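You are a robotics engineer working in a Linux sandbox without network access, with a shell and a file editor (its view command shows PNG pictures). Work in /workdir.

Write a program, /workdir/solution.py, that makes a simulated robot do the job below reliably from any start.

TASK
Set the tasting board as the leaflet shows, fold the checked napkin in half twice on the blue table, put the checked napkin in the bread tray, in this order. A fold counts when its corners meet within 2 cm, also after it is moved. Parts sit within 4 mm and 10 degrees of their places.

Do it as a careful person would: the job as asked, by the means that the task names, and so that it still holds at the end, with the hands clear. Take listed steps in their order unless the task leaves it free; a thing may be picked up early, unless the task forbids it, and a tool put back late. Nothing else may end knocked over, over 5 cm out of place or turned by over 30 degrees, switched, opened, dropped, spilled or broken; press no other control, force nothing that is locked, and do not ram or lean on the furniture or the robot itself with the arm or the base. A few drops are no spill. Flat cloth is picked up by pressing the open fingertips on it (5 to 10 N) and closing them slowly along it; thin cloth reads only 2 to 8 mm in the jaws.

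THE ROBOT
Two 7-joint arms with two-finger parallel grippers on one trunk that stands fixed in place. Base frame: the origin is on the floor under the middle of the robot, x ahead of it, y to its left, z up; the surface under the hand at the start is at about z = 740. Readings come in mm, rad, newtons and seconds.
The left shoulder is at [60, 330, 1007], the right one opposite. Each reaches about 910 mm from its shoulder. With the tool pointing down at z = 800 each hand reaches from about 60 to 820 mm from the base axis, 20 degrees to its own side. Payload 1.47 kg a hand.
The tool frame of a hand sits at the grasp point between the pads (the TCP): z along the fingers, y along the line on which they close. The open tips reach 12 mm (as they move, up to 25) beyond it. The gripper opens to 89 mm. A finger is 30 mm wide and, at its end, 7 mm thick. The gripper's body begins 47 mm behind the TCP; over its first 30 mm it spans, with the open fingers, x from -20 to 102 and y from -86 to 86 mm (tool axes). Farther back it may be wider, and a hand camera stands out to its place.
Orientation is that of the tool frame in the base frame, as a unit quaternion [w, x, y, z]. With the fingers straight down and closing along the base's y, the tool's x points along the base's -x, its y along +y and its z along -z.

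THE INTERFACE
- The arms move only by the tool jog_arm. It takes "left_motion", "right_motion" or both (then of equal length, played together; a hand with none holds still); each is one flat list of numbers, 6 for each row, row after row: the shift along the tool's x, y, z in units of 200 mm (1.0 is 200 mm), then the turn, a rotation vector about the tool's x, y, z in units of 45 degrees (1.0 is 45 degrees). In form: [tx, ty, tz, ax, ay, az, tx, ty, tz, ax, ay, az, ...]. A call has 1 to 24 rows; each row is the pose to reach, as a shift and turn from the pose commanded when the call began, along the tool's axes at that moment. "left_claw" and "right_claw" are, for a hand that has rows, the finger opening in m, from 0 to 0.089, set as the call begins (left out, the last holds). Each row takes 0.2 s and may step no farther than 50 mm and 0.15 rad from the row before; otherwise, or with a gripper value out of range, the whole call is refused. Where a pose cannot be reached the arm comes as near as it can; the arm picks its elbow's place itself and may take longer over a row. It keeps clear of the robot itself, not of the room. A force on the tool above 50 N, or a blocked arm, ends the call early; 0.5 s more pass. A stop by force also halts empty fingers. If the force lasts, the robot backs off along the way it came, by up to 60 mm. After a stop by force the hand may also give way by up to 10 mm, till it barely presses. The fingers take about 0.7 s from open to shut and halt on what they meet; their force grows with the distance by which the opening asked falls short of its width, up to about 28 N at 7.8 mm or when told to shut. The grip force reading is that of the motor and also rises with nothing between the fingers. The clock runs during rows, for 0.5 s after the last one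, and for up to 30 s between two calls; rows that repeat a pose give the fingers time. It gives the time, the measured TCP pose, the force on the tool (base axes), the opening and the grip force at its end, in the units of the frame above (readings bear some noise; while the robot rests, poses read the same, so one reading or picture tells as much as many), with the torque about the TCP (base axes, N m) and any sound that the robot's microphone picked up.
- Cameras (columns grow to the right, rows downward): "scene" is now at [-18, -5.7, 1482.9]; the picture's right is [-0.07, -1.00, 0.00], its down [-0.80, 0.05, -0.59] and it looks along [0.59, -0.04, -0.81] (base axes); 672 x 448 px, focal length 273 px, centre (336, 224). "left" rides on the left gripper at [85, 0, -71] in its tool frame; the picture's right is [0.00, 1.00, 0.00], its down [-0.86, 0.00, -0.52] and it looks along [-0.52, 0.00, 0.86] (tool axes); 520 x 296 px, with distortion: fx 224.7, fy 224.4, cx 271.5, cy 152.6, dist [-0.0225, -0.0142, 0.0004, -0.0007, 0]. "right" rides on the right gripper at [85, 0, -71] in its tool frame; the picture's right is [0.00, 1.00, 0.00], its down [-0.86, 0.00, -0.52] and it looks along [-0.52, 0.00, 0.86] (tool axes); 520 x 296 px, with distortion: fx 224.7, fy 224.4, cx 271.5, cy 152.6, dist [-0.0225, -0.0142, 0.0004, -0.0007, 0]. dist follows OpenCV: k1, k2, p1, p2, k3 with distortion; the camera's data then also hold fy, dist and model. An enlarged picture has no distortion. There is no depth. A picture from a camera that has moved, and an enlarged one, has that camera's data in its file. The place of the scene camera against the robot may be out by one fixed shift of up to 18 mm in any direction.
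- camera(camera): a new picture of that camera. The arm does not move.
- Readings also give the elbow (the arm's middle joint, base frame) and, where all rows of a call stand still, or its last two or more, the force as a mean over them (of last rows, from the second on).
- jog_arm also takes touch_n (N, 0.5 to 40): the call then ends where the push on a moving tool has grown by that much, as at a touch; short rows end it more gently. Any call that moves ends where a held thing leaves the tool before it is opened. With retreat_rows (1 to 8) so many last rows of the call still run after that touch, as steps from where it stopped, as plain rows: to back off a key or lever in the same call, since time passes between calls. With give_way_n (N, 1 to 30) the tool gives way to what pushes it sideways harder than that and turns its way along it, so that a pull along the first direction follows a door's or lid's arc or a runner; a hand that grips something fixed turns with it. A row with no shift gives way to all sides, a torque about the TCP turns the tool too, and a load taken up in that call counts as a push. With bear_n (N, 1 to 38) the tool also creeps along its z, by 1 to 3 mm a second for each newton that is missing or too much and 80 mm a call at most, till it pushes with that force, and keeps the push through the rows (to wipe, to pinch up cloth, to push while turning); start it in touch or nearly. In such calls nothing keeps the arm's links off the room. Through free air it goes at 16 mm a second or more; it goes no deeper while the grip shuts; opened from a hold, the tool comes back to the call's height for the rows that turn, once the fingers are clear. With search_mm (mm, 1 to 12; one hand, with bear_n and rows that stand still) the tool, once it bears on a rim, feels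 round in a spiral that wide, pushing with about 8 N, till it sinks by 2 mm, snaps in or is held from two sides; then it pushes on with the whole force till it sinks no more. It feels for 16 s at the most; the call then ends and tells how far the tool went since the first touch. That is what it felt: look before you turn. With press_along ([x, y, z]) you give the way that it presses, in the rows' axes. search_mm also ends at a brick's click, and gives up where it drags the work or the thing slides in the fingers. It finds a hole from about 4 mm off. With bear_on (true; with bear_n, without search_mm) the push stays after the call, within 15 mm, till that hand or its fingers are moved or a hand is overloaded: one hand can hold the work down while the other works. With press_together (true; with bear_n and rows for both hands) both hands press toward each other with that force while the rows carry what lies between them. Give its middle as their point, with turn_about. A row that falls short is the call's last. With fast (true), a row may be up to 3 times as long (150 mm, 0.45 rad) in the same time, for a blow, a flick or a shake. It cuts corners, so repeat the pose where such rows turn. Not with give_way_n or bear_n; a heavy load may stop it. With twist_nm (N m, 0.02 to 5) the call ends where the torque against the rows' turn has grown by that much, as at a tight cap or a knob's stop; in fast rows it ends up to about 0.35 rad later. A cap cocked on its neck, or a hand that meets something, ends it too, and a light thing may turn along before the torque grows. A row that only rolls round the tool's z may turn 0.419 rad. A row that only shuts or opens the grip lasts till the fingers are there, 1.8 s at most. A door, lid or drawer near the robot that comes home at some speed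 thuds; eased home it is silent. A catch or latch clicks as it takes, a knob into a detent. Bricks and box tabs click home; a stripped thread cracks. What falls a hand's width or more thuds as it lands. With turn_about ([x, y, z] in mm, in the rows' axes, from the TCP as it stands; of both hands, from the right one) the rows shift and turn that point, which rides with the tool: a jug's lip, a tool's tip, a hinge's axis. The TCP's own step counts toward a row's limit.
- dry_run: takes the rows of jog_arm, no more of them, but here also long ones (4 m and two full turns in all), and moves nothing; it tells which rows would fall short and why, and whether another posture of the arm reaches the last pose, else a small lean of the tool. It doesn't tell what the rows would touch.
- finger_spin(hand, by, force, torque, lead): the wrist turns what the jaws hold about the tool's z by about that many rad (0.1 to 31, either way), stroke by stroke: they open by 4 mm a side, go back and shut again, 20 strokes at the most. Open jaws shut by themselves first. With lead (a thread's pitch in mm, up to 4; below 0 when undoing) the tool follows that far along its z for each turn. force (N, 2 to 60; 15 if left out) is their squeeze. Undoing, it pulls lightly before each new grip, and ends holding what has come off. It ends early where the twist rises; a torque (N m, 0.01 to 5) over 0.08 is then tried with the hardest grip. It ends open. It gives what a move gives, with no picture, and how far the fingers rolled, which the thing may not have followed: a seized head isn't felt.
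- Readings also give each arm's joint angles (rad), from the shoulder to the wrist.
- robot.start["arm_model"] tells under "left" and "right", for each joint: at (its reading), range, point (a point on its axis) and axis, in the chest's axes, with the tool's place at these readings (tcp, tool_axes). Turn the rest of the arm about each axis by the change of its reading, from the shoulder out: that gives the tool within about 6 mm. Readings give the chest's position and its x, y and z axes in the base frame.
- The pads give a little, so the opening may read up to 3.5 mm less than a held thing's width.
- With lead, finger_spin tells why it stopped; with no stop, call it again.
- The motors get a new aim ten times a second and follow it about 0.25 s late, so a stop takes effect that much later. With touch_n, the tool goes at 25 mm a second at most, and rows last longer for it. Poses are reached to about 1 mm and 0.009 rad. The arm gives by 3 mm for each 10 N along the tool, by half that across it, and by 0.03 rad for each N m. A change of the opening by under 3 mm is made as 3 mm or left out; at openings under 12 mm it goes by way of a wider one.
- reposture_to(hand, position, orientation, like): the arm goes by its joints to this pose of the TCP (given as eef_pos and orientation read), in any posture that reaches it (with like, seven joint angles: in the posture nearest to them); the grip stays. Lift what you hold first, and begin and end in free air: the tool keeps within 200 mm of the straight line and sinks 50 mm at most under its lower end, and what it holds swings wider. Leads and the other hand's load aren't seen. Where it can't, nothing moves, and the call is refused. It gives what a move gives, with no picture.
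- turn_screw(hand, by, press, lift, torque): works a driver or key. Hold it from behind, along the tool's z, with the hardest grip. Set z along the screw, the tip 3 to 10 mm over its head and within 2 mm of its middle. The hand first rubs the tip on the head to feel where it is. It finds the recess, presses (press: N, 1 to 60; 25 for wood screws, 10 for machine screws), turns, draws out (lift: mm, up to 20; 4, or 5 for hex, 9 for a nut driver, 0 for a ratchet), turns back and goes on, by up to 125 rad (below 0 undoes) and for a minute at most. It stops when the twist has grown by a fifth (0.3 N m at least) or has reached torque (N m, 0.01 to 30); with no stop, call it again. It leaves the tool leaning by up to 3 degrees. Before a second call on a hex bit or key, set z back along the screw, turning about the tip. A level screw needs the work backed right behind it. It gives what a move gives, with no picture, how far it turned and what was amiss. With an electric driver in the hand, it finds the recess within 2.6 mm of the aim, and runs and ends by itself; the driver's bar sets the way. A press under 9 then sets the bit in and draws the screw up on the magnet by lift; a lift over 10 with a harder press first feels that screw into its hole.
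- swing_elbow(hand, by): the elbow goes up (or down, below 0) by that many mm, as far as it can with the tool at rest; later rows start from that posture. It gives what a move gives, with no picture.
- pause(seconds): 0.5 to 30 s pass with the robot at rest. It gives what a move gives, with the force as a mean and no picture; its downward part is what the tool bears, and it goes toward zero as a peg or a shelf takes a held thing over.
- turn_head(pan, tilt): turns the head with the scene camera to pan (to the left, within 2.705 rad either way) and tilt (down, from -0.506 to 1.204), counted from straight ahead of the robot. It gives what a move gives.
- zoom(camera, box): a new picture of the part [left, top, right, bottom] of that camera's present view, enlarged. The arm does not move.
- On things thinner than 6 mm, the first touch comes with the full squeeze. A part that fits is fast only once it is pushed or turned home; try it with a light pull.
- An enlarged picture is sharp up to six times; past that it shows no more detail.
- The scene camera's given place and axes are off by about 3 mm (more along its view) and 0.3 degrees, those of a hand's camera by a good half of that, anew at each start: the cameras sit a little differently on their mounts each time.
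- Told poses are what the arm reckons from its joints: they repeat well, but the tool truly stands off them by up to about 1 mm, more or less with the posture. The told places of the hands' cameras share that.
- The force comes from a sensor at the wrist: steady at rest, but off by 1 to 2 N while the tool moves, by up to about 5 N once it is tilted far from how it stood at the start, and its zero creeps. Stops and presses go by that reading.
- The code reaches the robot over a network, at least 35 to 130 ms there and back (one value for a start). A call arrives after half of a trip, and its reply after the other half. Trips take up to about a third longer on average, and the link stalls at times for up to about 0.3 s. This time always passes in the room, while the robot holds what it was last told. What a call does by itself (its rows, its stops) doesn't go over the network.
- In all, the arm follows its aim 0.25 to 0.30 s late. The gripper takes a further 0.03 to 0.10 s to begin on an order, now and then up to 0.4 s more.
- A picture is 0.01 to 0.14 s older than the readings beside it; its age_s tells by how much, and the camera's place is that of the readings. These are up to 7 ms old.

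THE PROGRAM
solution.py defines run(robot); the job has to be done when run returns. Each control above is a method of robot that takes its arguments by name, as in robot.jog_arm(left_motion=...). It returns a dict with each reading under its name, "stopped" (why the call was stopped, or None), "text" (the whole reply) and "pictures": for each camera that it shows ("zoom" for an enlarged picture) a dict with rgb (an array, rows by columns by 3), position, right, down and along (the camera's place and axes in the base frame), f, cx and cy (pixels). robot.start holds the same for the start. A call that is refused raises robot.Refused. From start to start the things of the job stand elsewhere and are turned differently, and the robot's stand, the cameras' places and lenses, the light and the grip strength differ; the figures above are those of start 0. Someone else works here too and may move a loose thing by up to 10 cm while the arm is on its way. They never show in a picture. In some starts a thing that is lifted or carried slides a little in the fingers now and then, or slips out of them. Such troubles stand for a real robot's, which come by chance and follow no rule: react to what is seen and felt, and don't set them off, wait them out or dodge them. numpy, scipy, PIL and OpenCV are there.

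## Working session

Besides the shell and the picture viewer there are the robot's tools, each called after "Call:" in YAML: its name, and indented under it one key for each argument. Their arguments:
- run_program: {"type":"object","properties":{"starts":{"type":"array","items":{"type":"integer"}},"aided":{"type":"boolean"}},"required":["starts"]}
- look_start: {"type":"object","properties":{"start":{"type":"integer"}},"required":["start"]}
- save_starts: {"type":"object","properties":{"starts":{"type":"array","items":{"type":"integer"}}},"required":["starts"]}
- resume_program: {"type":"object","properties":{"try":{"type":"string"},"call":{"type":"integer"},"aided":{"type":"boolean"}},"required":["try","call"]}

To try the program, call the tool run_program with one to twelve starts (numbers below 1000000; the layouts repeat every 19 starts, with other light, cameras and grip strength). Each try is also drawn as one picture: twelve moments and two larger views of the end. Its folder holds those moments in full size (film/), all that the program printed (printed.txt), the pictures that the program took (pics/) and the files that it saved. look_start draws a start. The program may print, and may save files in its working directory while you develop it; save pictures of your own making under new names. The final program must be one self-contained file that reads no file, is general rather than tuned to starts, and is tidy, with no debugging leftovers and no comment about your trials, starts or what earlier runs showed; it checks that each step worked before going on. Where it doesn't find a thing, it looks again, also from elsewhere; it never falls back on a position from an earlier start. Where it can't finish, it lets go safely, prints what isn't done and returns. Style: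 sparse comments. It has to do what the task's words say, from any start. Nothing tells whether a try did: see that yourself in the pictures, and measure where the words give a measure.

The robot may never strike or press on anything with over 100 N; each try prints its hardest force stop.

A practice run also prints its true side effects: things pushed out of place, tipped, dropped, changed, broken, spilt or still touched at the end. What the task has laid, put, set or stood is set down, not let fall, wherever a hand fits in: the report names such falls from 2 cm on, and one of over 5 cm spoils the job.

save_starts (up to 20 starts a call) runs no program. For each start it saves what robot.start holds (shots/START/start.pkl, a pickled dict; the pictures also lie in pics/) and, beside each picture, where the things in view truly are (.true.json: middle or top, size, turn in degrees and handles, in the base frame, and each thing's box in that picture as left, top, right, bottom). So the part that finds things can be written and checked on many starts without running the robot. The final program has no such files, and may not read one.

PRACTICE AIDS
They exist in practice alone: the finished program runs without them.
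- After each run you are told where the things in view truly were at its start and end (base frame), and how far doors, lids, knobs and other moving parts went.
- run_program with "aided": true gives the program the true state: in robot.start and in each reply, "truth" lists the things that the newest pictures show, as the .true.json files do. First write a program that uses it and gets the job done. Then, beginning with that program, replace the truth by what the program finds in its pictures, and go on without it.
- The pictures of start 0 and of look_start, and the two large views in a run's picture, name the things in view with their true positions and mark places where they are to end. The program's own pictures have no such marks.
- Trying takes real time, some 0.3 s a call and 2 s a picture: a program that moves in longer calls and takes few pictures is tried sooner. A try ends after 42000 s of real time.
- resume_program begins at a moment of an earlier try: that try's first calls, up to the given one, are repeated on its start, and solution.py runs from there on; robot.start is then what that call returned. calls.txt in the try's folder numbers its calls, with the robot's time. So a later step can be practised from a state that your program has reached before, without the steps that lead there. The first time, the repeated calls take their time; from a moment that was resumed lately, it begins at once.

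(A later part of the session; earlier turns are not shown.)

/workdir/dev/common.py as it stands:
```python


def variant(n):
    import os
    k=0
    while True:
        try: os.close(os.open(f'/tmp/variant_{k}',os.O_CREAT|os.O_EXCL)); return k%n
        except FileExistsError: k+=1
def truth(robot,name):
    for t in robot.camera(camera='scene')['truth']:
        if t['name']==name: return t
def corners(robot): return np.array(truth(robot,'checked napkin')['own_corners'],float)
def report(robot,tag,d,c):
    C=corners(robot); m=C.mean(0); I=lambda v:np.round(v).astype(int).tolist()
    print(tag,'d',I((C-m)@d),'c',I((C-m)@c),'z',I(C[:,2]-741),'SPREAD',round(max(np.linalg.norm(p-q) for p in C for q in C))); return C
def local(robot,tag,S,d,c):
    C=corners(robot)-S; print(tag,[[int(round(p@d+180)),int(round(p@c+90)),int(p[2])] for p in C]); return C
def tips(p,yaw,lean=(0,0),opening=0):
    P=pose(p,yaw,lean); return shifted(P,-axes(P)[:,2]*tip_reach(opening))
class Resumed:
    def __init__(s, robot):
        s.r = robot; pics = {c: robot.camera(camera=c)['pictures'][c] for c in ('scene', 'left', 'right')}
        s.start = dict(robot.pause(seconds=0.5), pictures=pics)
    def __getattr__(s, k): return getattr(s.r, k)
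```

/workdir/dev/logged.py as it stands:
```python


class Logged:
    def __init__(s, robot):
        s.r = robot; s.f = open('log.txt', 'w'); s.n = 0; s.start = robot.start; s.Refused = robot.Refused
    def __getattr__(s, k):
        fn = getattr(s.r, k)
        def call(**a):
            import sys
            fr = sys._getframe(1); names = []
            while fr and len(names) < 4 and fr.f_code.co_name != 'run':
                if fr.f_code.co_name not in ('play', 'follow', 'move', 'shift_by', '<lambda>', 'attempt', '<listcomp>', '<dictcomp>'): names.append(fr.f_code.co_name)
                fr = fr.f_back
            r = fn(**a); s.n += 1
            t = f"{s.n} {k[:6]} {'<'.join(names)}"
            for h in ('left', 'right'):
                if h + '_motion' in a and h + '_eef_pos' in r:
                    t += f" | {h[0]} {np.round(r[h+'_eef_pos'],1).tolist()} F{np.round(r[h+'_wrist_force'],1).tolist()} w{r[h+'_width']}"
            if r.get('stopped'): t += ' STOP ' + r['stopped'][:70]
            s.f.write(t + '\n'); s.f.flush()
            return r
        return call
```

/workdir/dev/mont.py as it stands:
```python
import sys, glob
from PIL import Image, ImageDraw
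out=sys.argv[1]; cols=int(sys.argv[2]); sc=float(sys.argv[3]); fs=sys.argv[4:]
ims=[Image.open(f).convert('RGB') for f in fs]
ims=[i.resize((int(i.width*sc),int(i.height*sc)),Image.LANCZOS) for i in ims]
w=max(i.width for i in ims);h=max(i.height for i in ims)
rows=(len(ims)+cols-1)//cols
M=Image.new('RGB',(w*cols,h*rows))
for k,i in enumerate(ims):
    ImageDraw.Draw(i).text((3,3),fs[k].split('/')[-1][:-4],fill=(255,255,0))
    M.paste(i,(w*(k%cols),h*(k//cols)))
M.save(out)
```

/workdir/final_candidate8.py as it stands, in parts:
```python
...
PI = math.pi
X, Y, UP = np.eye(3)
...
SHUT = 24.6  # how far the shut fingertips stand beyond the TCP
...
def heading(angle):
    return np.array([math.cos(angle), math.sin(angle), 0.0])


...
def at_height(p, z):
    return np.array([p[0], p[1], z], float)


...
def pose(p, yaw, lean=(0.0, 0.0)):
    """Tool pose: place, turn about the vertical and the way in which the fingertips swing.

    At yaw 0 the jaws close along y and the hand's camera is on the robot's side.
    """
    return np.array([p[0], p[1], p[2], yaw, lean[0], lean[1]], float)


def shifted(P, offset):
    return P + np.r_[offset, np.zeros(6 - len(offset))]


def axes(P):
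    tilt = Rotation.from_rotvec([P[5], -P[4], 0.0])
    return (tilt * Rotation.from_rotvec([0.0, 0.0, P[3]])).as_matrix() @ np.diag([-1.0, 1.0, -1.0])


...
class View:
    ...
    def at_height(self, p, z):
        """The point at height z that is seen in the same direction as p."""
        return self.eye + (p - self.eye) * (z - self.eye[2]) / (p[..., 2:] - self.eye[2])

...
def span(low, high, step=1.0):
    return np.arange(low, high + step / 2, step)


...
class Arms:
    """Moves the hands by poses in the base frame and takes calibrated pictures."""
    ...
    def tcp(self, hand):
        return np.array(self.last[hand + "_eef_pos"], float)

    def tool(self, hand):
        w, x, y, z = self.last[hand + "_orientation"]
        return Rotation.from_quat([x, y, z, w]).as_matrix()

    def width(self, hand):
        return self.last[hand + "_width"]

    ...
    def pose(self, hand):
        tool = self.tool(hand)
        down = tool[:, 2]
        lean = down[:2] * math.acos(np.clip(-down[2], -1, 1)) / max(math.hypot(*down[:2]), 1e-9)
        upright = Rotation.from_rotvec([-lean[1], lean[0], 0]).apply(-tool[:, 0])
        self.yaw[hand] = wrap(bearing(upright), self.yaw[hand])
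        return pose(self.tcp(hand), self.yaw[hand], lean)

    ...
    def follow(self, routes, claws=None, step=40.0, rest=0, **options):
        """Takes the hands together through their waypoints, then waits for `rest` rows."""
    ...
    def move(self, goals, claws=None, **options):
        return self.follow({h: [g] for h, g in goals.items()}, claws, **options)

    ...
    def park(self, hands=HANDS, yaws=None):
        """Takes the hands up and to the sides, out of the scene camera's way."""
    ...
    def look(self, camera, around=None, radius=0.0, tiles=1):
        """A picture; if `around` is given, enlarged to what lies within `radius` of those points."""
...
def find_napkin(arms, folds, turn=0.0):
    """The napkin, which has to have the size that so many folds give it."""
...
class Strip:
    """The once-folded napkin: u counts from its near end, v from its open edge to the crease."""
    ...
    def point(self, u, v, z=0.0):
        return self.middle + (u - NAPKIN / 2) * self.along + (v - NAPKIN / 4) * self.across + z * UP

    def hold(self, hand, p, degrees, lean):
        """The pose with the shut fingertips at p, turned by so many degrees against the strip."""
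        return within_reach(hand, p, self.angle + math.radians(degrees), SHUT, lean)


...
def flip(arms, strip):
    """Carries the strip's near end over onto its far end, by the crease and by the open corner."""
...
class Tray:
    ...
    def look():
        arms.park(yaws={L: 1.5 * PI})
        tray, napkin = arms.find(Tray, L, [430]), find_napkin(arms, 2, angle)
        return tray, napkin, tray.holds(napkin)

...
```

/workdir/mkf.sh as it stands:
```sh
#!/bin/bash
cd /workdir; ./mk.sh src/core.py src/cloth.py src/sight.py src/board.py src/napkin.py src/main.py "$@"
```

```bash
cd /workdir
cat src/napkin.py src/main.py
```

```text
# ---------------------------------------------------------------- folding the napkin

BITE = 35.0


class Strip:
    """The once-folded napkin: u counts from its near end, v from its open edge to the crease."""

    def __init__(self, middle, angle=PI / 4):
        self.middle, self.angle = middle, angle
        self.along, self.across = heading(angle), heading(angle - PI / 2)

    def point(self, u, v, z=0.0):
        return self.middle + (u - NAPKIN / 2) * self.along + (v - NAPKIN / 4) * self.across + z * UP

    def hold(self, hand, p, degrees, lean):
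        """The pose with the shut fingertips at p, turned by so many degrees against the strip."""
        return within_reach(hand, p, self.angle + math.radians(degrees), SHUT, lean)


def place_for_strip(view, napkin):
    """A free stretch of table on which both arms reach the once-folded napkin."""
    points = grid(CLOTH * UP, X, span(100, 1000, 4), Y, span(-600, 600, 4))
    rgb = view.sample(points)
    table = table_top(rgb)
    cloth = ndimage.binary_dilation(napkin.covers(points), iterations=3)
    free = ndimage.binary_closing(is_table(rgb) | cloth, iterations=2) | ~ndimage.binary_erosion(table, iterations=6)
    strips = Strip(grid(CLOTH * UP, X, span(440, 620, 5), Y, span(-160, 160, 5)).reshape(-1, 3))

    def room(mask, vs):
        inside = 4 * (ndimage.distance_transform_edt(mask) - ndimage.distance_transform_edt(~mask))
        covered = np.array([strips.point(u, v) for u in span(0, 375, 15) for v in vs])
        index = np.moveaxis((covered - points[0, 0])[..., :2] / 4, -1, 0)
        return ndimage.map_coordinates(inside, index, order=1, mode="nearest").min(0)

    cramped = np.maximum(25 - room(table, [-5, 185]), 0) + np.maximum(25 - room(free, span(-45, 195, 15)), 0)
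    stretch = sum(np.maximum(apart(strips.point(u, 150), SHOULDERS[h]) - reach, 0)
                  for h, u, reach in ((R, 352, 760), (L, 210, 645), (L, 210, 660)))
    return Strip(strips.middle[np.argmin(3 * cramped + stretch + apart(strips.middle, [520, -20]) / 5)])


def pinch(arms, goals, gaps, drift=np.zeros(3)):
    """Presses the open fingertips on the cloth and closes them along it, gap by gap. Returns the poses then.

    With `drift` the hand moves along, a step ahead of the jaws, so that the finger on that side stays put.
    """
    def pressing(way):
        now = {}
        for h, P in goals.items():
            down = axes(P)[:, 2]
            now[h] = shifted(P, drift * way + down * (arms.tcp(h)[2] - P[2]) / down[2])
        return now

    arms.touch_down(goals)
    arms.move(pressing(0), rest=3, bear_n=7)
    for gap in gaps:
        way = (gaps[0] - max(gap - 4, 3)) / 2
        arms.play({h: [P] for h, P in pressing(way).items()}, {h: gap for h in goals}, bear_n=7)
    arms.grip({h: 0 for h in goals}, rest=0)
    base = pressing(way)
    arms.move({h: shifted(P, 12 * UP) for h, P in base.items()})
    check_hold(arms, goals)
    return base


def check_hold(arms, hands):
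    if not all(arms.holds(h) for h in hands):
        raise Failed("the napkin is not in the fingers")


def let_go(arms, hands):
    arms.grip({h: 24 for h in hands}, rest=2)
    arms.shift_by(hands, 100 * UP)


def pinch_fold(arms, hand, spot, inward, yaw):
    """Pinches a folded edge against a finger that stays put on the cloth. Returns the pose and the way inward."""
    def over(p, turn=0.0):
        return fingertips_at(p, min(yaw + turn, 2 * PI + bearing(p - SHOULDERS[hand])), opening)

    spot, toward_camera, opening = at_height(spot, CLOTH + 6), -heading(yaw), BITE + 9
    arms.follow({hand: [over(spot + 120 * UP), over(spot + 60 * UP)]}, {hand: opening}, rest=2)
    close = Cloth(arms.look(hand), spot, 110, 0.5)
    ends = [close.edge(spot + s * toward_camera, -inward, 30) for s in (-5, 55)]
    turn = wrap(bearing(ends[1] - ends[0]) - bearing(toward_camera))
    inward = heading(bearing(inward) + turn)
    goal = over(at_height(ends[0] + 5 * toward_camera + (BITE - opening / 2) * inward, CLOTH + 1), turn)
    return pinch(arms, {hand: goal}, [*np.arange(opening, 5, -4), 0], inward)[hand], inward


def middle_line(arms, napkin):
    """Poses for pinching the open napkin at both ends of its middle line, measured by the hands' cameras."""
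    middle, angle, size = napkin.frame()
    ahead, left = heading(angle), heading(angle + PI / 2)
    outward, inward_yaw = {L: left, R: -left}, {L: PI / 2, R: 1.5 * PI}
    arms.move({h: pose(at_height(middle + o * (size[1] / 2 - 10), 890), inward_yaw[h] + angle)
               for h, o in outward.items()}, {L: OPEN, R: OPEN}, rest=2)
    seen, corners, spots, sign = [], [], {}, None
    for h, o in outward.items():
        arms.calibrate_hand(h)
        side = Cloth(arms.look(h), middle + o * size[1] / 2, 250)
        seen += [napkin.corner(o + ahead), napkin.corner(o - ahead)]
        corners += [side.corner(o + ahead), side.corner(o - ahead)]
        spots[h], sign = side.check_line(side.edge(np.mean(corners[-2:], 0), o) - 20.5 * o, ahead, sign)
    if apart(seen, corners).max() > 22:
        raise Failed("the napkin is not where it was")
    turn = bearing(spots[L] - spots[R]) - PI / 2
    goals = {h: fingertips_at(p, inward_yaw[h] + turn, 40) for h, p in spots.items()}
    arms.move({h: shifted(P, 45 * UP) for h, P in goals.items()}, {L: 40, R: 40}, rest=1)
    for h, o in outward.items():
        close, edge = Cloth(arms.look(h), spots[h], 70, 0.5), spots[h] + 20.5 * o
        if apart([close.edge(edge, o, 10), close.check_line(spots[h], ahead, sign)[0]], [edge, spots[h]]).max() > 4:
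            raise Failed("the napkin is not where it was")
    arms.calibrate_scene(napkin.view, seen, corners)
    return goals


def first_fold(arms):
    """Lifts the napkin by its middle line, turns it and lays it down doubled; the right hand keeps hold."""
    arms.park(yaws={L: PI / 2, R: 1.5 * PI})
    napkin = find_napkin(arms, folds=0)
    strip = place_for_strip(arms.look("scene"), napkin)
    base = pinch(arms, middle_line(arms, napkin), [40, 14, 0])
    centre, turn = (base[L][:3] + base[R][:3]) / 2, strip.angle - base[L][3]
    way = [(centre + t * (strip.point(180, -67) - centre), t, 197) for t in np.linspace(0, 1, 6)]
    way += [(strip.point(180, v), 1, z) for v, z in ((-42, 168), (9, 122), (60, 71), (103, 34), (137, 14), (158, 10))]
    routes = {h: [] for h in HANDS}
    for (p, share, z), (h, P) in itertools.product(way, base.items()):
        tips = p + Rotation.from_rotvec(share * turn * UP).apply(P[:3] - centre)
        routes[h].append(within_reach(h, at_height(tips, P[2] - SHUT + z), P[3] + share * turn, SHUT))
    arms.follow(routes, step=20)
    let_go(arms, [L])
    return strip


def take_open_corner(arms, strip):
    """Stands the strip's near end on edge with the right hand, so that the left can grip both layers by their faces."""
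    def raised(u, v, share):
        return foot + Rotation.from_rotvec(-share * PI / 2 * hinge).apply(strip.point(u, v) - foot)

    foot, hinge, left = strip.point(10, 0), heading(strip.angle - PI / 4), heading(strip.angle + PI / 4)
    raising = [strip.hold(R, raised(20, 158, t) + 10 * (1 - t) * UP, 180 - 45 * t, -0.6 * t * hinge)
               for t in span(0, 1, 0.25)]
    arms.follow({R: raising[1:]}, step=15, rest=2)
    goal = strip.hold(L, raised(31, 52, 1) + 7 * left, 135, hinge)
    before = shifted(goal, -55 * axes(goal)[:, 2])
    approach = [pose(at_height(before[:3] + 40 * hinge + 190 * left, 900), goal[3]),
                shifted(before, 40 * left + 50 * UP), before]
    arms.follow({L: approach[:2]}, {L: 85})
    arms.last = arms.robot.swing_elbow(hand=L, by=300)
    arms.move({L: before})
    arms.move({L: goal}, step=15, rest=1)
    for opening in (60, 40, 20, 0, 0):
        arms.grip({L: opening}, rest=0)
    try:
        check_hold(arms, HANDS)
    except Failed:
        arms.grip({L: 60})
        arms.follow({L: approach[::-1]})
        arms.follow({R: raising[::-1]}, step=15)
        raise


def flip(arms, strip):
    """Carries the strip's near end over onto its far end, by the crease and by the open corner."""
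    crease = [(130, 146, 120, 90, 0.55), (200, 151, 125, 65, 0.45), (280, 150, 95, 40, 0.25),
              (339, 149, 45, 28, 0.05), (354, 149, 14, 25, 0)]
    corner = [(110, 49, 100, 0.3, 0), (200, 49, 125, 0.33, 0), (280, 48, 95, 0.4, 0.15),
              (338, 47, 45, 0.45, 0.25), (354, 47, 18, 0.45, 0.25)]
    along, across = strip.along, strip.across
    arms.follow({R: [strip.hold(R, strip.point(*p), turn, -lean * across) for *p, turn, lean in crease],
                 L: [strip.hold(L, strip.point(*p), 90, lean * across - back * along) for *p, lean, back in corner]},
                step=20)
    arms.grip({R: 24}, rest=1)  # first, or the taut cloth pulls the corners aside
    arms.grip({L: 16}, rest=1)
    out = -arms.tool(L)[:, 2]
    away = {R: (25 * UP, 70 * UP - 20 * along, 130 * UP - 120 * along),
            L: (25 * out + 10 * along, 70 * out + 20 * along, 150 * out - 40 * across)}
    arms.follow({h: [shifted(arms.pose(h), step) for step in away[h]] for h in HANDS}, step=15)


def second_fold(arms, strip):
    """Folds the strip in half, taking hold of its crease again if it has slipped. Returns how it is turned."""
    arms.park([L] if arms.holds(R) else HANDS)
    seen = Strip(*find_napkin(arms, 1, strip.angle).frame(strip.angle)[:2])
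    if not arms.holds(R) or apart(seen.middle, strip.middle) > 20:
        strip = Strip(seen.point(175, 92), seen.angle)
        let_go(arms, [R])
        pinch_fold(arms, R, strip.point(20, 176), -strip.across, strip.angle + PI)
    take_open_corner(arms, strip)
    flip(arms, strip)
    arms.park()
    return find_napkin(arms, 2, strip.angle).frame(strip.angle)[1]


def fold_napkin(arms):
    """Folds the napkin twice. Returns the bearing from its second fold to its loose ends."""
    strip = attempt(arms, lambda _: first_fold(arms))
    return attempt(arms, lambda _: second_fold(arms, strip), 3)


# ---------------------------------------------------------------- putting the napkin in the tray

TRAY_SIZE, TRAY_RIM = (255.0, 255.0), 770.0
OFF_MIDDLE, TRAIL, SLANT = 45.0, 86.0, 0.66


class Tray:
    """The bread tray; `way` is the direction across it that points most to the left."""

    def __init__(self, view):
        centre, angle = find_block(view, TRAY_SIZE, TRAY_RIM, "tray")
        marks, steps = np.array(outline_marks(view, centre, angle, TRAY_SIZE)), span(-19.5, 19.5)
        p, n = (Rotation.from_rotvec(angle * UP).apply(marks[:, i]) for i in (0, 1))
        r, _, b = channels(view.sample(centre + p[:, None] + steps[:, None] * n[:, None]))
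        *shift, turn = robust_solve(np.c_[n[:, :2], np.cross(p, n)[:, 2]], (r > 0.9 * b).sum(1) - 22, 4)[0]
        self.view, self.centre = view, centre + [*shift, 0]
        self.way = heading(wrap(angle + turn, PI / 2, PI / 2))
        self.side = np.cross(UP, self.way)

    def distance(self, p):
        """How far p is outside the tray's outline."""
        return np.abs((p - self.centre) @ np.c_[self.way, self.side]).max(-1) - TRAY_SIZE[0] / 2

    def holds(self, napkin):
        """Whether all of the napkin is seen through the tray's opening."""
        return np.mean(self.distance(napkin.view.at_height(napkin.points, TRAY_RIM)) < 4) > 0.995

    def shift(self, view):
        """How far the tray has moved, by what the arm does not hide of it."""
        points = grid(self.centre - 15 * UP, X, span(-300, 300, 2), Y, span(-300, 300, 2))
        shape = hull(largest(is_wood(self.view.sample(points)) & (self.distance(points) < 20)))[50:-50, 50:-50]
        rgb = view.sample(points)
        now = ndimage.binary_opening(is_wood(rgb), iterations=5).astype(np.float32) - is_table(rgb)
        shifts = grid(np.zeros(3), X, span(-100, 100, 2), Y, span(-100, 100, 2))
        match = cv2.matchTemplate(now, shape.astype(np.float32), cv2.TM_CCORR) - 5 * apart(shifts, [0, 0])
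        return shifts.reshape(-1, 3)[match.argmax()]


def tow(start, outward, tray):
    """Poses that draw the napkin clear of the tray, round in a curve and over the rim, and square it inside.

    `outward` is the bearing that its held edge faces. Held off the middle, it trails at a slant and turns
    late; the hand does the same, or it would fan the layers out. The curve ends before the rim, since a
    crease that is pushed sideways there rolls up. The hand rises most at the rim: the corner that hangs
    from it would push the tray along.
    """
    way = heading(bearing(tray.way) + 0.05)
    turn = late = outward + SLANT
    middle, yaw, route = start[:3] - TRAIL * heading(turn), start[3] - turn, [shifted(start, 12 * UP)]
    for _ in range(300):
        rest = tray.centre - 21 * tray.side - middle
        ahead, aside = rest @ way, rest @ np.cross(UP, way)
        if ahead < 2:
            break
        steer = math.atan2(aside, max(35, 0.2 * ahead)) if ahead > 35 else 0.45
        cramped = heading(turn) @ way < -0.6 and tray.distance(middle) < 220
        if not cramped or apart(route[-1], SHOULDERS[L]) > 660:
            turn += np.clip(bearing(way) + steer - turn, -0.2, 0.08)
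        late += (turn - late) / 4
        middle = middle + 5 * heading(turn)
        hand = middle + TRAIL * heading(turn)
        lift = np.interp(tray.distance(hand), [-70, -20, 35, 100], [44, 58, 58, 20])
        route.append(pose(at_height(hand, start[2] + np.interp(ahead, [5, 50], [19, lift])), yaw + late))
    return route[::-2][::-1]


def draw_in(arms, route, tray):
    """Follows the route. Where the napkin catches on the rim and pushes the tray, it is lifted free."""
    rim, over = (max(1, int(np.argmax([tray.distance(P[:3]) < d for P in route]))) for d in (75, -15))
    arms.follow({L: route[:rim]}, step=8)
    check_hold(arms, [L])
    if np.linalg.norm(tray.shift(arms.look("scene"))) > 20:
        raise Failed("the tray is not where it was")
    arms.follow({L: route[rim - 1:over]}, step=8)
    pushed = tray.shift(arms.look("scene"))
    higher = 25 * UP * (np.linalg.norm(pushed) > 5)
    rest = [shifted(P, pushed + higher * 0.85 ** i) for i, P in enumerate(route[over:])]
    arms.follow({L: [shifted(route[over - 1], higher)] + rest}, step=8)


def put_in_tray(arms, angle):
    """Takes the folded napkin by its second fold and draws it, low, into the tray."""
    def look():
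        arms.park(yaws={L: 1.5 * PI})
        tray, napkin = arms.find(Tray, L, [430]), find_napkin(arms, 2, angle)
        return tray, napkin, tray.holds(napkin)

    def carry(_):
        nonlocal angle
        tray, napkin, done = look()
        if done:
            return
        middle, angle, size = napkin.frame(angle)
        spot = middle - heading(angle) * size[0] / 2 + heading(angle - PI / 2) * OFF_MIDDLE
        base, inward = pinch_fold(arms, L, spot, heading(angle), angle + 1.5 * PI)
        try:
            draw_in(arms, tow(base, bearing(inward) + PI, tray), tray)
        finally:
            angle += arms.pose(L)[3] - base[3]
        let_go(arms, [L])
        if not look()[2]:
            raise Failed("the napkin does not lie in the tray")

    attempt(arms, carry)


# ---------------------------------------------------------------- the job

def run(robot):
    arms = Arms(robot)
    to_do = ["set the tasting board", "fold the napkin", "put the napkin in the tray"]
    try:
        arms.park([L])
        set_board(arms)
        to_do.pop(0)
        angle = fold_napkin(arms)
        to_do.pop(0)
        put_in_tray(arms, angle)
    except (Failed, robot.Refused) as problem:
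        print(f"Stopped: {problem}. Not done: {', '.join(to_do)}.")
        with contextlib.suppress(Failed, robot.Refused):
            make_safe(arms)
            arms.park()
```

View /workdir/runs/204_start283/film.png

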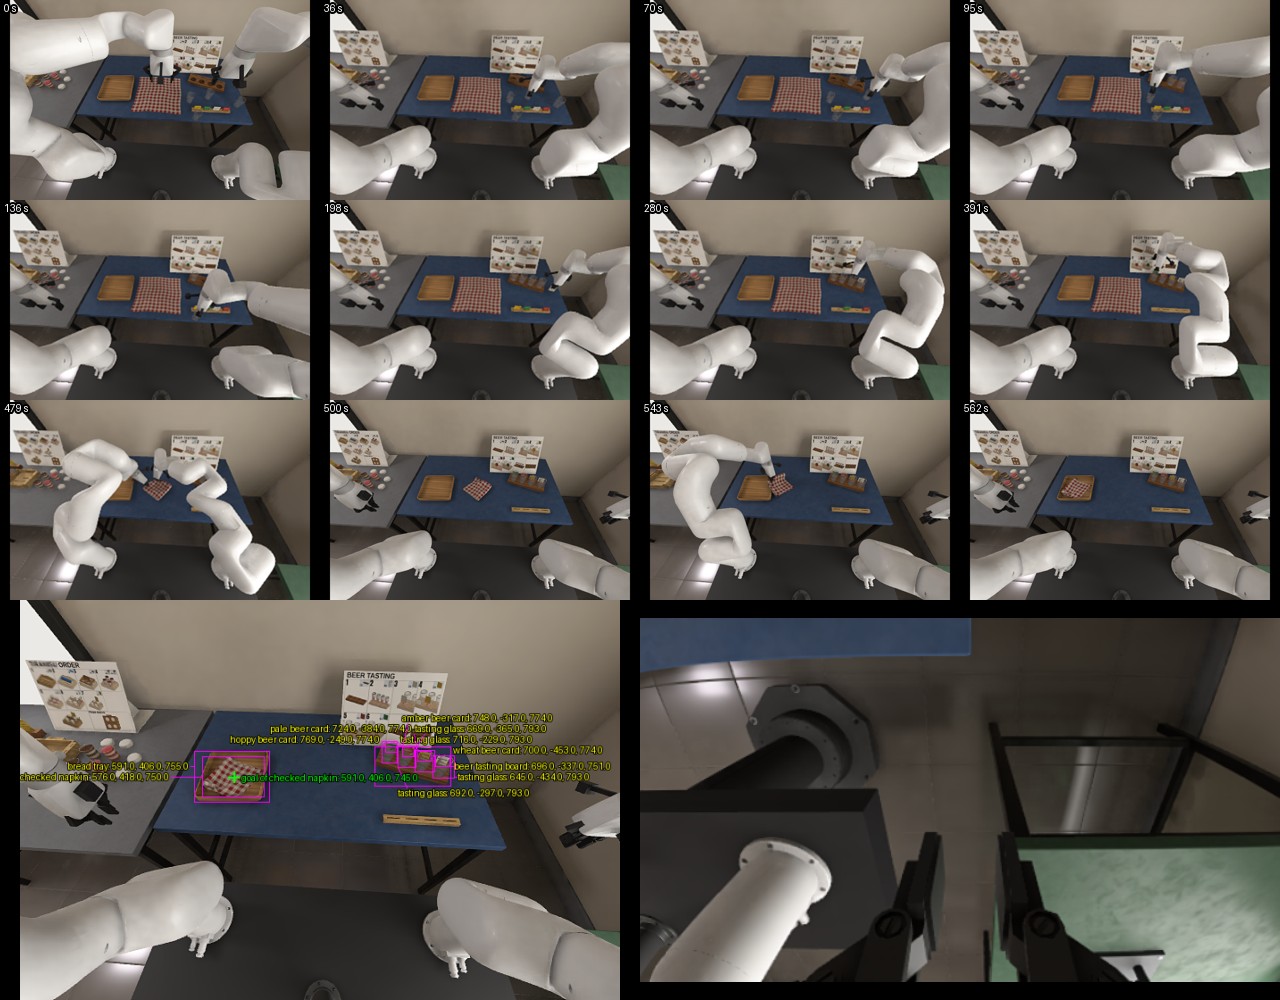

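```bash
cd /workdir && grep -v jog_arm runs/204_start283/calls.txt | awk '$1>290{printf "%s:%s:%s ", $1,$2,$4}'; echo; ls runs/204_start283/pics | grep png | tail -16 | tr '\n' ' '; F=$(ls runs/204_start283/pics/*.png | tail -12); python dev/mont.py /tmp/m.png 4 0.5 $F; ls dev
```

```text
294:398.8:zoom 306:411.6:zoom 310:419.7:reposture_to 311:419.7:camera 312:419.9:zoom 313:420.0:camera 315:424.2:camera 316:424.3:camera 317:424.4:camera 318:424.5:camera 320:425.9:camera 321:426.0:camera 336:453.6:camera 337:453.7:zoom 340:463.9:swing_elbow 354:493.6:reposture_to 355:495.0:reposture_to 356:495.1:camera 357:495.2:zoom 359:499.7:reposture_to 360:499.8:camera 361:500.2:camera 362:500.3:zoom 364:505.4:camera 384:539.3:camera 386:543.3:camera 392:561.6:reposture_to 393:561.6:camera 394:562.0:camera 395:562.1:zoom 
b1.py
b2.py
common.py
cp.py
dev_sum.py
e1.py
e10.py
e11.py
e12.py
e13.py
e14.py
e2.py
e3.py
e4.py
e5.py
e6.py
e7.py
e8.py
e9.py
f1.py
f2.py
f3.py
f4.py
ik.py
lay.py
lib0.py
lib1.py
lib2.py
logged.py
m_all.py
m_all2.py
m_board.py
m_card.py
m_carry.py
m_carry2.py
m_carry3.py
m_carry4.py
m_cloth.py
m_flat.py
m_flat2.py
m_glass.py
m_hand.py
m_kin.py
m_log.py
m_nudge.py
m_park.py
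m_peek.py
m_peek2.py
m_rel.py
m_scan.py
m_seat.py
m_slip.py
m_t.py
m_tow.py
m_tow2.py
m_tow3.py
m_tow4.py
m_tow5.py
m_tow6.py
mont.py
off.py
old
resumed.py
score.py
t10.py
t11.py
t3.py
t4.py
t5.py
t6.py
t7.py
t8.py
t9.py
t_187.py
t_187b.py
t_193.py
t_226.py
t_253.py
t_board.py
t_cal.py
t_cards.py
t_end.py
t_flip.py
t_gain.py
t_lag.py
t_packets.py
t_place.py
t_r5.py
t_red.py
t_route.py
t_route2.py
t_routes.py
t_routes2.py
t_sight.py
t_sight2.py
t_stages.py
t_stand.py
t_strips.py
t_strips2.py
t_sup.py
t_top.py
t_tray3.py
t_tray4.py
t_tray5.py
t_trayshift.py
t_trayview.py
top.py
tops.py
viz.py
zs.py
```

View /tmp/m.png

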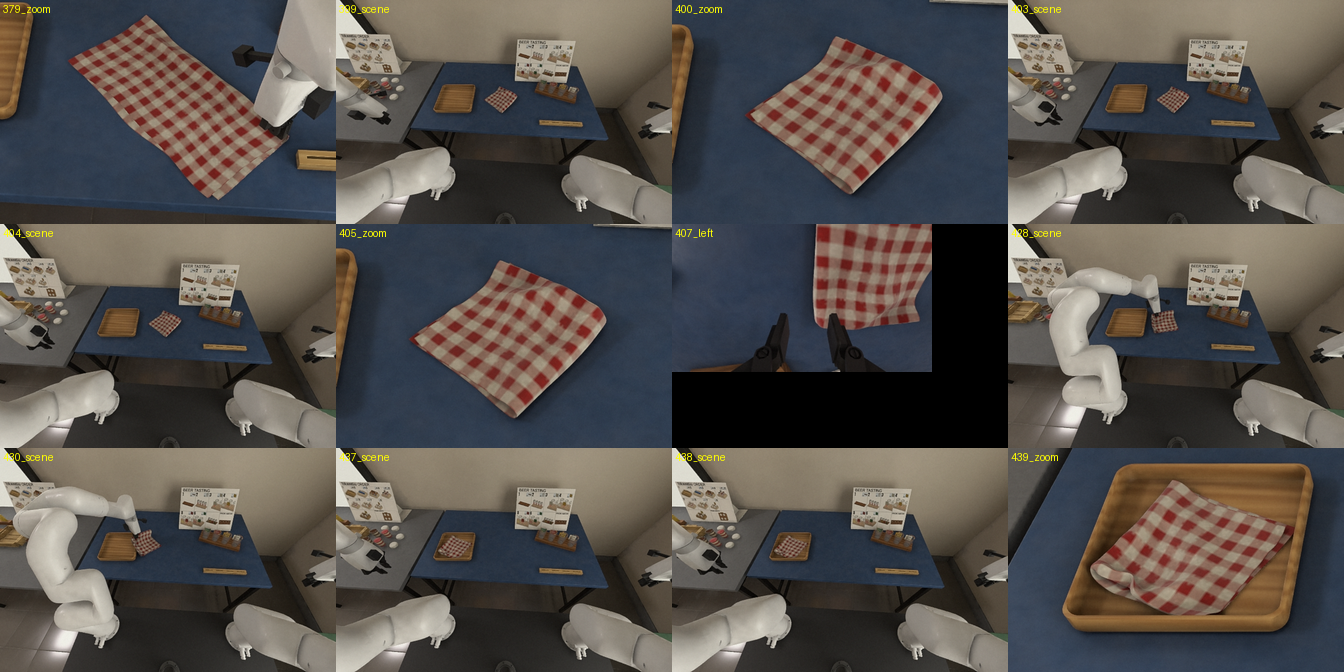

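```bash
cd /workdir && cat dev/m_hand.py; for f in $(ls -d runs/1[6-9]*/log.txt | tail -60); do grep "grip<take_open" $f | tail -1 | sed 's/.* w//' ; done | tr '\n' ' '; grep -h "take_open\|flip" runs/187_start223/log.txt | cut -c1-170; sed -n '335,356p' runs/204_start283/calls.txt | tr '\n' ';'; cat src/cloth.py
```

```text
def take_open_corner(arms, strip, V):
    def raised(u, v, share):
        return foot + Rotation.from_rotvec(-share * PI / 2 * hinge).apply(strip.point(u, v) - foot)
    foot, hinge, left = strip.point(V.get('foot',10), 0), heading(strip.angle - PI / 4), heading(strip.angle + PI / 4)
    sh=V.get('share',1)
    raising = [strip.hold(R, raised(20, 158, sh*t) + 10 * (1 - t) * UP + t*(V.get('up',0)*UP+V.get('h',0)*hinge), 180 - 45 * t, -V.get('rlean',0.6) * t * hinge)
               for t in span(0, 1, 0.25)]
    arms.follow({R: raising[1:]}, step=15, rest=2)
    goal = strip.hold(L, raised(*V.get('G',(31, 52)), 1) - V.get('side',4) * left, 135, hinge)
    before = shifted(goal, -55 * axes(goal)[:, 2])
    approach = [pose(at_height(before[:3] + 40 * hinge + 190 * left, 900), goal[3]),
                shifted(before, 40 * left + 50 * UP), before]
    arms.follow({L: approach[:2]}, {L: 85})
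    arms.last = arms.robot.swing_elbow(hand=L, by=300)
    arms.move({L: before}); arms.look(L,raised(31,52,1),60)
    arms.move({L: goal}, step=15, rest=1)
    for opening in (60, 40, 20, 0, 0):
        arms.grip({L: opening}, rest=0)
    arms.look(L)
def offs(robot,s,tag):
    C=corners(robot)[[1,2,0,3]]; I=lambda v:np.round(v).astype(int).tolist(); D=(C[:3]-C[3])@np.c_[s.along,s.across,UP]
    print(tag,str(I(D.T)).replace(' ',''),'C1-C2',I(D[0]-D[1]),'=',round(max(np.linalg.norm(p-q) for p in C for q in C)),end=' ')
def run(robot):
    V=eval(open('/tmp/variants').read()); v=V[variant(len(V))]; print(v)
    robot=Resumed(robot); arms=Arms(robot); arms.asked[R]=0; arms.yaw[R]=1.25*PI
    strip=Strip(np.array(v.get('mid',[520.,60,741])))
    take_open_corner(arms,strip,v); flip(arms,strip); arms.park(); offs(robot,strip,'FOLD'); find_napkin(arms,2,strip.angle)
2.1 2.0 2.4 2.0 2.0 1.9 2.0 2.4 2.3 2.0 2.5 352 camera truth<corners<note<take_open_corner
353 jog_ar take_open_corner<take_open_corner<second_fold<fold_napkin | r [468.7, 2.9, 865.8] F[-0.1, 0.2, 0.0] w2.0
354 jog_ar take_open_corner<take_open_corner<second_fold<fold_napkin | l [321.9, 39.9, 856.8] F[0.6, -0.1, -0.5] w84.8
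355 swing_ take_open_corner<take_open_corner<second_fold<fold_napkin
356 jog_ar take_open_corner<take_open_corner<second_fold<fold_napkin | l [320.5, -1.0, 806.5] F[0.8, -0.2, -0.4] w84.8
357 jog_ar take_open_corner<take_open_corner<second_fold<fold_napkin | l [367.8, -0.1, 775.5] F[0.7, 0.0, -0.3] w84.8
358 jog_ar grip<take_open_corner<take_open_corner<second_fold | l [367.7, -0.1, 775.5] F[0.7, 0.1, -0.5] w60.1
359 jog_ar grip<take_open_corner<take_open_corner<second_fold | l [367.7, -0.1, 775.5] F[0.8, -0.1, -0.3] w40.0
360 jog_ar grip<take_open_corner<take_open_corner<second_fold | l [367.7, -0.1, 775.6] F[0.7, -0.1, -0.3] w20.0
361 jog_ar grip<take_open_corner<take_open_corner<second_fold | l [367.8, -0.1, 775.5] F[0.7, -0.2, -0.4] w2.0
362 jog_ar grip<take_open_corner<take_open_corner<second_fold | l [367.7, -0.1, 775.5] F[0.8, -0.1, -0.3] w2.0
363 camera truth<corners<note<take_open_corner
364 jog_ar flip<flip<second_fold<fold_napkin | l [556.8, 169.4, 857.9] F[2.4, -2.2, -1.4] w2.0 | r [635.9, 83.1, 861.2] F[-2.2, 2.0, 1.3] w2.0
365 jog_ar flip<flip<second_fold<fold_napkin | l [607.9, 222.7, 781.1] F[3.7, -2.5, -1.7] w2.0 | r [678.6, 138.1, 778.4] F[-2.5, 2.3, 1.8] w2.4
366 camera look<grip<flip<flip
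368 jog_ar grip<grip<flip<flip | r [678.4, 138.6, 778.6] F[-0.1, 0.1, 0.1] w24.4
369 jog_ar grip<grip<flip<flip | l [606.8, 223.6, 781.0] F[0.5, 0.0, -0.4] w16.0
370 jog_ar flip<flip<second_fold<fold_napkin | l [558.3, 322.6, 911.4] F[0.6, 0.2, -0.5] w16.0 | r [594.5, 52.2, 907.2] F[-0.3, 0.1, 0.3] w24.4


# ---------------------------------------------------------------- seeing the napkin

NAPKIN, CHECK = 360.0, 15.0
CLOTH = TABLE + 1


def largest(mask):
    labels, count = ndimage.label(mask)
    return labels == 1 + np.argmax(np.bincount(labels.ravel())[1:]) if count else mask


class Cloth:
    """The napkin's outline and checks as a picture shows them around a point."""

    def __init__(self, view, near, radius, step=1.0):
        self.view, self.origin, self.radius, self.step = view, np.array(near, float), radius, step
        steps = span(-radius, radius, step)
        points = grid(self.origin, X, steps, Y, steps)
        r, g, b = channels(cv2.GaussianBlur(view.sample(points), (0, 0), 0.8))
        red = ndimage.binary_opening((r > 1.65 * g) & (g < 1.4 * b) & (r > 25), np.ones((int(4 / step),) * 2))
        near_red = ndimage.distance_transform_edt(~red) * step < 25 if red.any() else red
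        mask = near_red & (r > 0.88 * b) & ((g < 1.33 * b) | (r > 2 * g)) & ((r > 1.3 * g) | (r > 60))
        mask = ndimage.binary_opening(mask & view.sees(points), np.ones((int(3 / step),) * 2))
        self.mask = ndimage.binary_fill_holes(largest(ndimage.binary_closing(mask, np.ones((3, 3)))))
        self.points = points[self.mask]
        self.area = len(self.points) * step ** 2

    def frame(self, turn=0.0):
        """Middle, turn (the one nearest to `turn`) and size of the rectangle round the outline."""
        angle = wrap(math.radians(cv2.minAreaRect(self.points[:, :2].astype(np.float32))[2]), turn, PI / 2)
        ahead, left = heading(angle), heading(angle + PI / 2)
        uv = (self.points - self.origin) @ np.array([ahead, left]).T
        middle = (uv.min(0) + uv.max(0)) / 2
        return self.origin + middle[0] * ahead + middle[1] * left, angle, np.ptp(uv, axis=0)

    def corner(self, outward):
        if not self.area:
            raise Failed("the napkin is not where it was")
        return self.points[np.argmax(self.points @ outward)] + 0.5 * self.step * unit(outward)

    def covers(self, points):
        index = ((points - self.origin)[..., :2] + self.radius) / self.step
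        return ndimage.map_coordinates(self.mask.astype(np.float32), np.moveaxis(index, -1, 0), order=1) > 0.5

    def edge(self, p, outward, reach=25.0):
        """Where the outline crosses the line through p, within `reach` of it."""
        steps = span(-reach, reach, self.step / 2)
        inside = self.covers(p + steps[:, None] * outward)
        if not inside.any() or inside[-1]:
            raise Failed("the napkin's edge is not where it was")
        return p + steps[np.flatnonzero(inside)[-1]] * outward

    def check_line(self, p, along, sign=None):
        """The border between two checks nearest to p, and its sign: +1 where red follows white."""
        steps = span(-2.2 * CHECK, 2.2 * CHECK, 0.5)
        r, g, _ = channels(self.view.sample(grid(p, along, steps, np.cross(UP, along), span(-10, 10, 0.5))))
        redness, window = np.log(r / g).mean(1), np.hanning(len(steps))
        wave = np.sum(window * (redness - np.average(redness, weights=window)) * np.exp(-1j * PI * steps / CHECK))
        rising = -np.angle(wave) * CHECK / PI - CHECK / 2
        offsets = {1: wrap(rising, 0, 2 * CHECK), -1: wrap(rising + CHECK, 0, 2 * CHECK)}
        sign = sign or min(offsets, key=lambda s: abs(offsets[s]))
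        return p + offsets[sign] * along, sign


def find_napkin(arms, folds, turn=0.0):
    """The napkin, which has to have the size that so many folds give it."""
    def outline(view):
        napkin = Cloth(view, [520, 100, CLOTH + 4 * folds], 600, 2.0)
        if napkin.area < 8000:
            raise Failed("the napkin is not in sight")
        middle, _, size = napkin.frame()
        radius = np.linalg.norm(size) / 2 + 10
        napkin = Cloth(arms.look(view.camera, middle, radius), middle, radius + 20)
        wanted = NAPKIN / np.array([[1, 1], [1, 2], [2, 2]][folds])
        if np.abs(napkin.frame(turn)[2] - 1.03 * wanted).max() > 25 or napkin.area < 0.8 * wanted.prod():
            raise Failed(f"the napkin does not lie {('open', 'folded once', 'folded twice')[folds]}")
        return napkin

    return arms.find(outline, L, [60, 430])
```

```bash
cd /workdir && cat > dev/m_hand2.py <<'E'

def take_open_corner(arms, strip, V):
    def raised(u, v, share):
        return foot + Rotation.from_rotvec(-share * PI / 2 * hinge).apply(strip.point(u, v) - foot)
    foot, hinge, left = strip.point(10, 0), heading(strip.angle - PI / 4), heading(strip.angle + PI / 4)
    def tell(t): print(t,str(np.round((corners(arms.robot)[[1,2]]-foot)).astype(int).tolist()).replace(' ',''),end=' ')
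    tell('flat')
    sh=V.get('share',1)
    raising = [strip.hold(R, raised(20, 158, sh*t) + 10 * (1 - t) * UP + t*(V.get('up',0)*UP+V.get('h',0)*hinge), 180 - 45 * t, -V.get('rlean',0.6) * t * hinge)
               for t in span(0, 1, 0.25)]
    arms.follow({R: raising[1:]}, step=15, rest=2); tell('raised'); arms.look('scene',foot+50*hinge+50*UP,100)
    goal = strip.hold(L, raised(*V.get('G',(31, 52)), 1) + V.get('side',7) * left, 135, hinge)
    wide = shifted(goal, V.get('wide',0)*left)
    before = shifted(wide, -55 * axes(goal)[:, 2])
    approach = [pose(at_height(before[:3] + 40 * hinge + 190 * left, 900), goal[3]),
                shifted(before, 40 * left + 50 * UP), before]
    arms.follow({L: approach[:2]}, {L: V.get('open',85)})
    arms.last = arms.robot.swing_elbow(hand=L, by=300)
    arms.move({L: before}); arms.look(L); tell('before')
    arms.move({L: wide}, step=15, rest=1); arms.look(L); tell('goal')
    for opening in (60, 40, 20, 0, 0):
        arms.move({L: goal}, {L: opening})
    arms.look(L); tell('shut'); print('w',arms.width(L),arms.width(R))
def offs(robot,s,tag):
    C=corners(robot)[[1,2,0,3]]; I=lambda v:np.round(v).astype(int).tolist(); D=(C[:3]-C[3])@np.c_[s.along,s.across,UP]
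    print(tag,str(I(D.T)).replace(' ',''),'C1-C2',I(D[0]-D[1]),'=',round(max(np.linalg.norm(p-q) for p in C for q in C)),end=' ')
def run(robot):
    V=eval(open('/tmp/variants').read()); v=V[variant(len(V))]; print(v)
    robot=Resumed(robot); arms=Arms(robot); arms.asked[R]=0; arms.yaw[R]=1.25*PI
    s=Strip(np.zeros(3)); tip=arms.tcp(R)+SHUT*arms.tool(R)[:,2]
    strip=Strip(at_height(5*np.round((tip-s.point(20,158))/5),741)); print(strip.middle)
    take_open_corner(arms,strip,v); flip(arms,strip); arms.park(); offs(robot,strip,'FOLD'); find_napkin(arms,2,strip.angle)
E
echo "[{}]" > /tmp/variants; ./mkf.sh dev/common.py dev/m_hand2.py
```

```text
(no output)
```

Call:
resume_program:
  try: "204_start283"
  call: 337
  aided: true

```text
start 283: the program ran to its end; ended at 497 s after 34 calls; force stops 0; side effects: none; picture: runs/205_start283/film.png
truly, at the start (base frame, mm): beer tasting board middle [696.0, -337.0, 751.0], turned 71.0 degrees; tasting glass middle [493.0, -179.0, 784.0], turned -18.0 degrees; wheat beer card middle [420.0, -358.0, 770.0], turned -90.0 degrees; tasting glass middle [534.0, -323.0, 784.0], turned -154.0 degrees; pale beer card middle [420.0, -225.0, 770.0], turned -90.0 degrees; tasting glass middle [474.0, -523.0, 784.0], turned 129.0 degrees; amber beer card middle [420.0, -424.0, 770.0], turned -90.0 degrees; tasting glass middle [352.0, -210.0, 784.0], turned -144.0 degrees; hoppy beer card middle [420.0, -292.0, 770.0], turned -90.0 degrees; checked napkin middle [563.0, 62.0, 740.0], its own corners [[379.0, 250.0, 741.0], [378.0, -112.0, 741.0], [738.0, -120.0, 741.0], [739.0, 243.0, 741.0]], 100% lying open; blue table top [695.0, 20.0, 740.0], turned -90.0 degrees; bread tray top [591.0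, 406.0, 745.0], turned -87.0 degrees
truly, at the end (base frame, mm): beer tasting board middle [696.0, -337.0, 751.0], turned 71.0 degrees; tasting glass middle [716.0, -229.0, 793.0], turned -18.0 degrees; wheat beer card middle [700.0, -453.0, 774.0], turned 71.0 degrees; tasting glass middle [669.0, -365.0, 793.0], turned -154.0 degrees; pale beer card middle [724.0, -384.0, 774.0], turned 71.0 degrees; tasting glass middle [645.0, -434.0, 793.0], turned 129.0 degrees; amber beer card middle [748.0, -317.0, 774.0], turned 71.0 degrees; tasting glass middle [692.0, -297.0, 793.0], turned -144.0 degrees; hoppy beer card middle [769.0, -249.0, 774.0], turned 71.0 degrees; checked napkin middle [609.0, 75.0, 744.0], its own corners [[599.0, 202.0, 742.0], [604.0, 196.0, 743.0], [596.0, 198.0, 747.0], [595.0, 190.0, 741.0]], 27% lying open; blue table top [695.0, 20.0, 740.0], turned -90.0 degrees; bread tray top [591.0, 406.0, 745.0], turned -87.0 degrees; bread tray middle [591.0, 406.0, 755.0], turned -87.0 degrees
{}
[535.  -0. 741.]
flat [[-4,7,0],[-5,-9,0]] raised [[8,-10,3],[2,-19,0]] before [[8,-10,3],[2,-19,0]] goal [[8,-10,3],[2,-19,0]] shut [[12,15,3],[7,-2,10]] w 1.9 1.9
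FOLD [[11,6,11],[2,-5,-6],[2,6,1]] C1-C2 [4, 7, -4] = 13
```

```bash
cd /workdir && cat > dev/m_t.py <<'E'

def run(robot):
    robot=Resumed(robot); arms=Arms(Logged(robot)); arms.asked[R]=arms.asked[L]=0; arms.yaw[R]=PI; arms.yaw[L]=PI
    strip=Strip(np.array([535.,0,741])); foot=strip.point(10,0)
    def tell(t): print(t,str(np.round((corners(robot)[[1,2]]-foot)).astype(int).tolist()).replace(' ',''),arms.width(L),arms.width(R),(arms.tcp(L)-foot).round())
    tell('shut'); arms.look('scene',foot+50*X+50*UP,100)
    flip(arms,strip); tell('flipped')
E
./mkf.sh dev/logged.py dev/common.py dev/m_t.py; P=runs/205_start283/pics; python dev/mont.py /tmp/m.png 2 1.0 $(ls $P/*zoom.png | head -1) $(ls $P/*left.png | tail -3)
```

```text
(no output)
```

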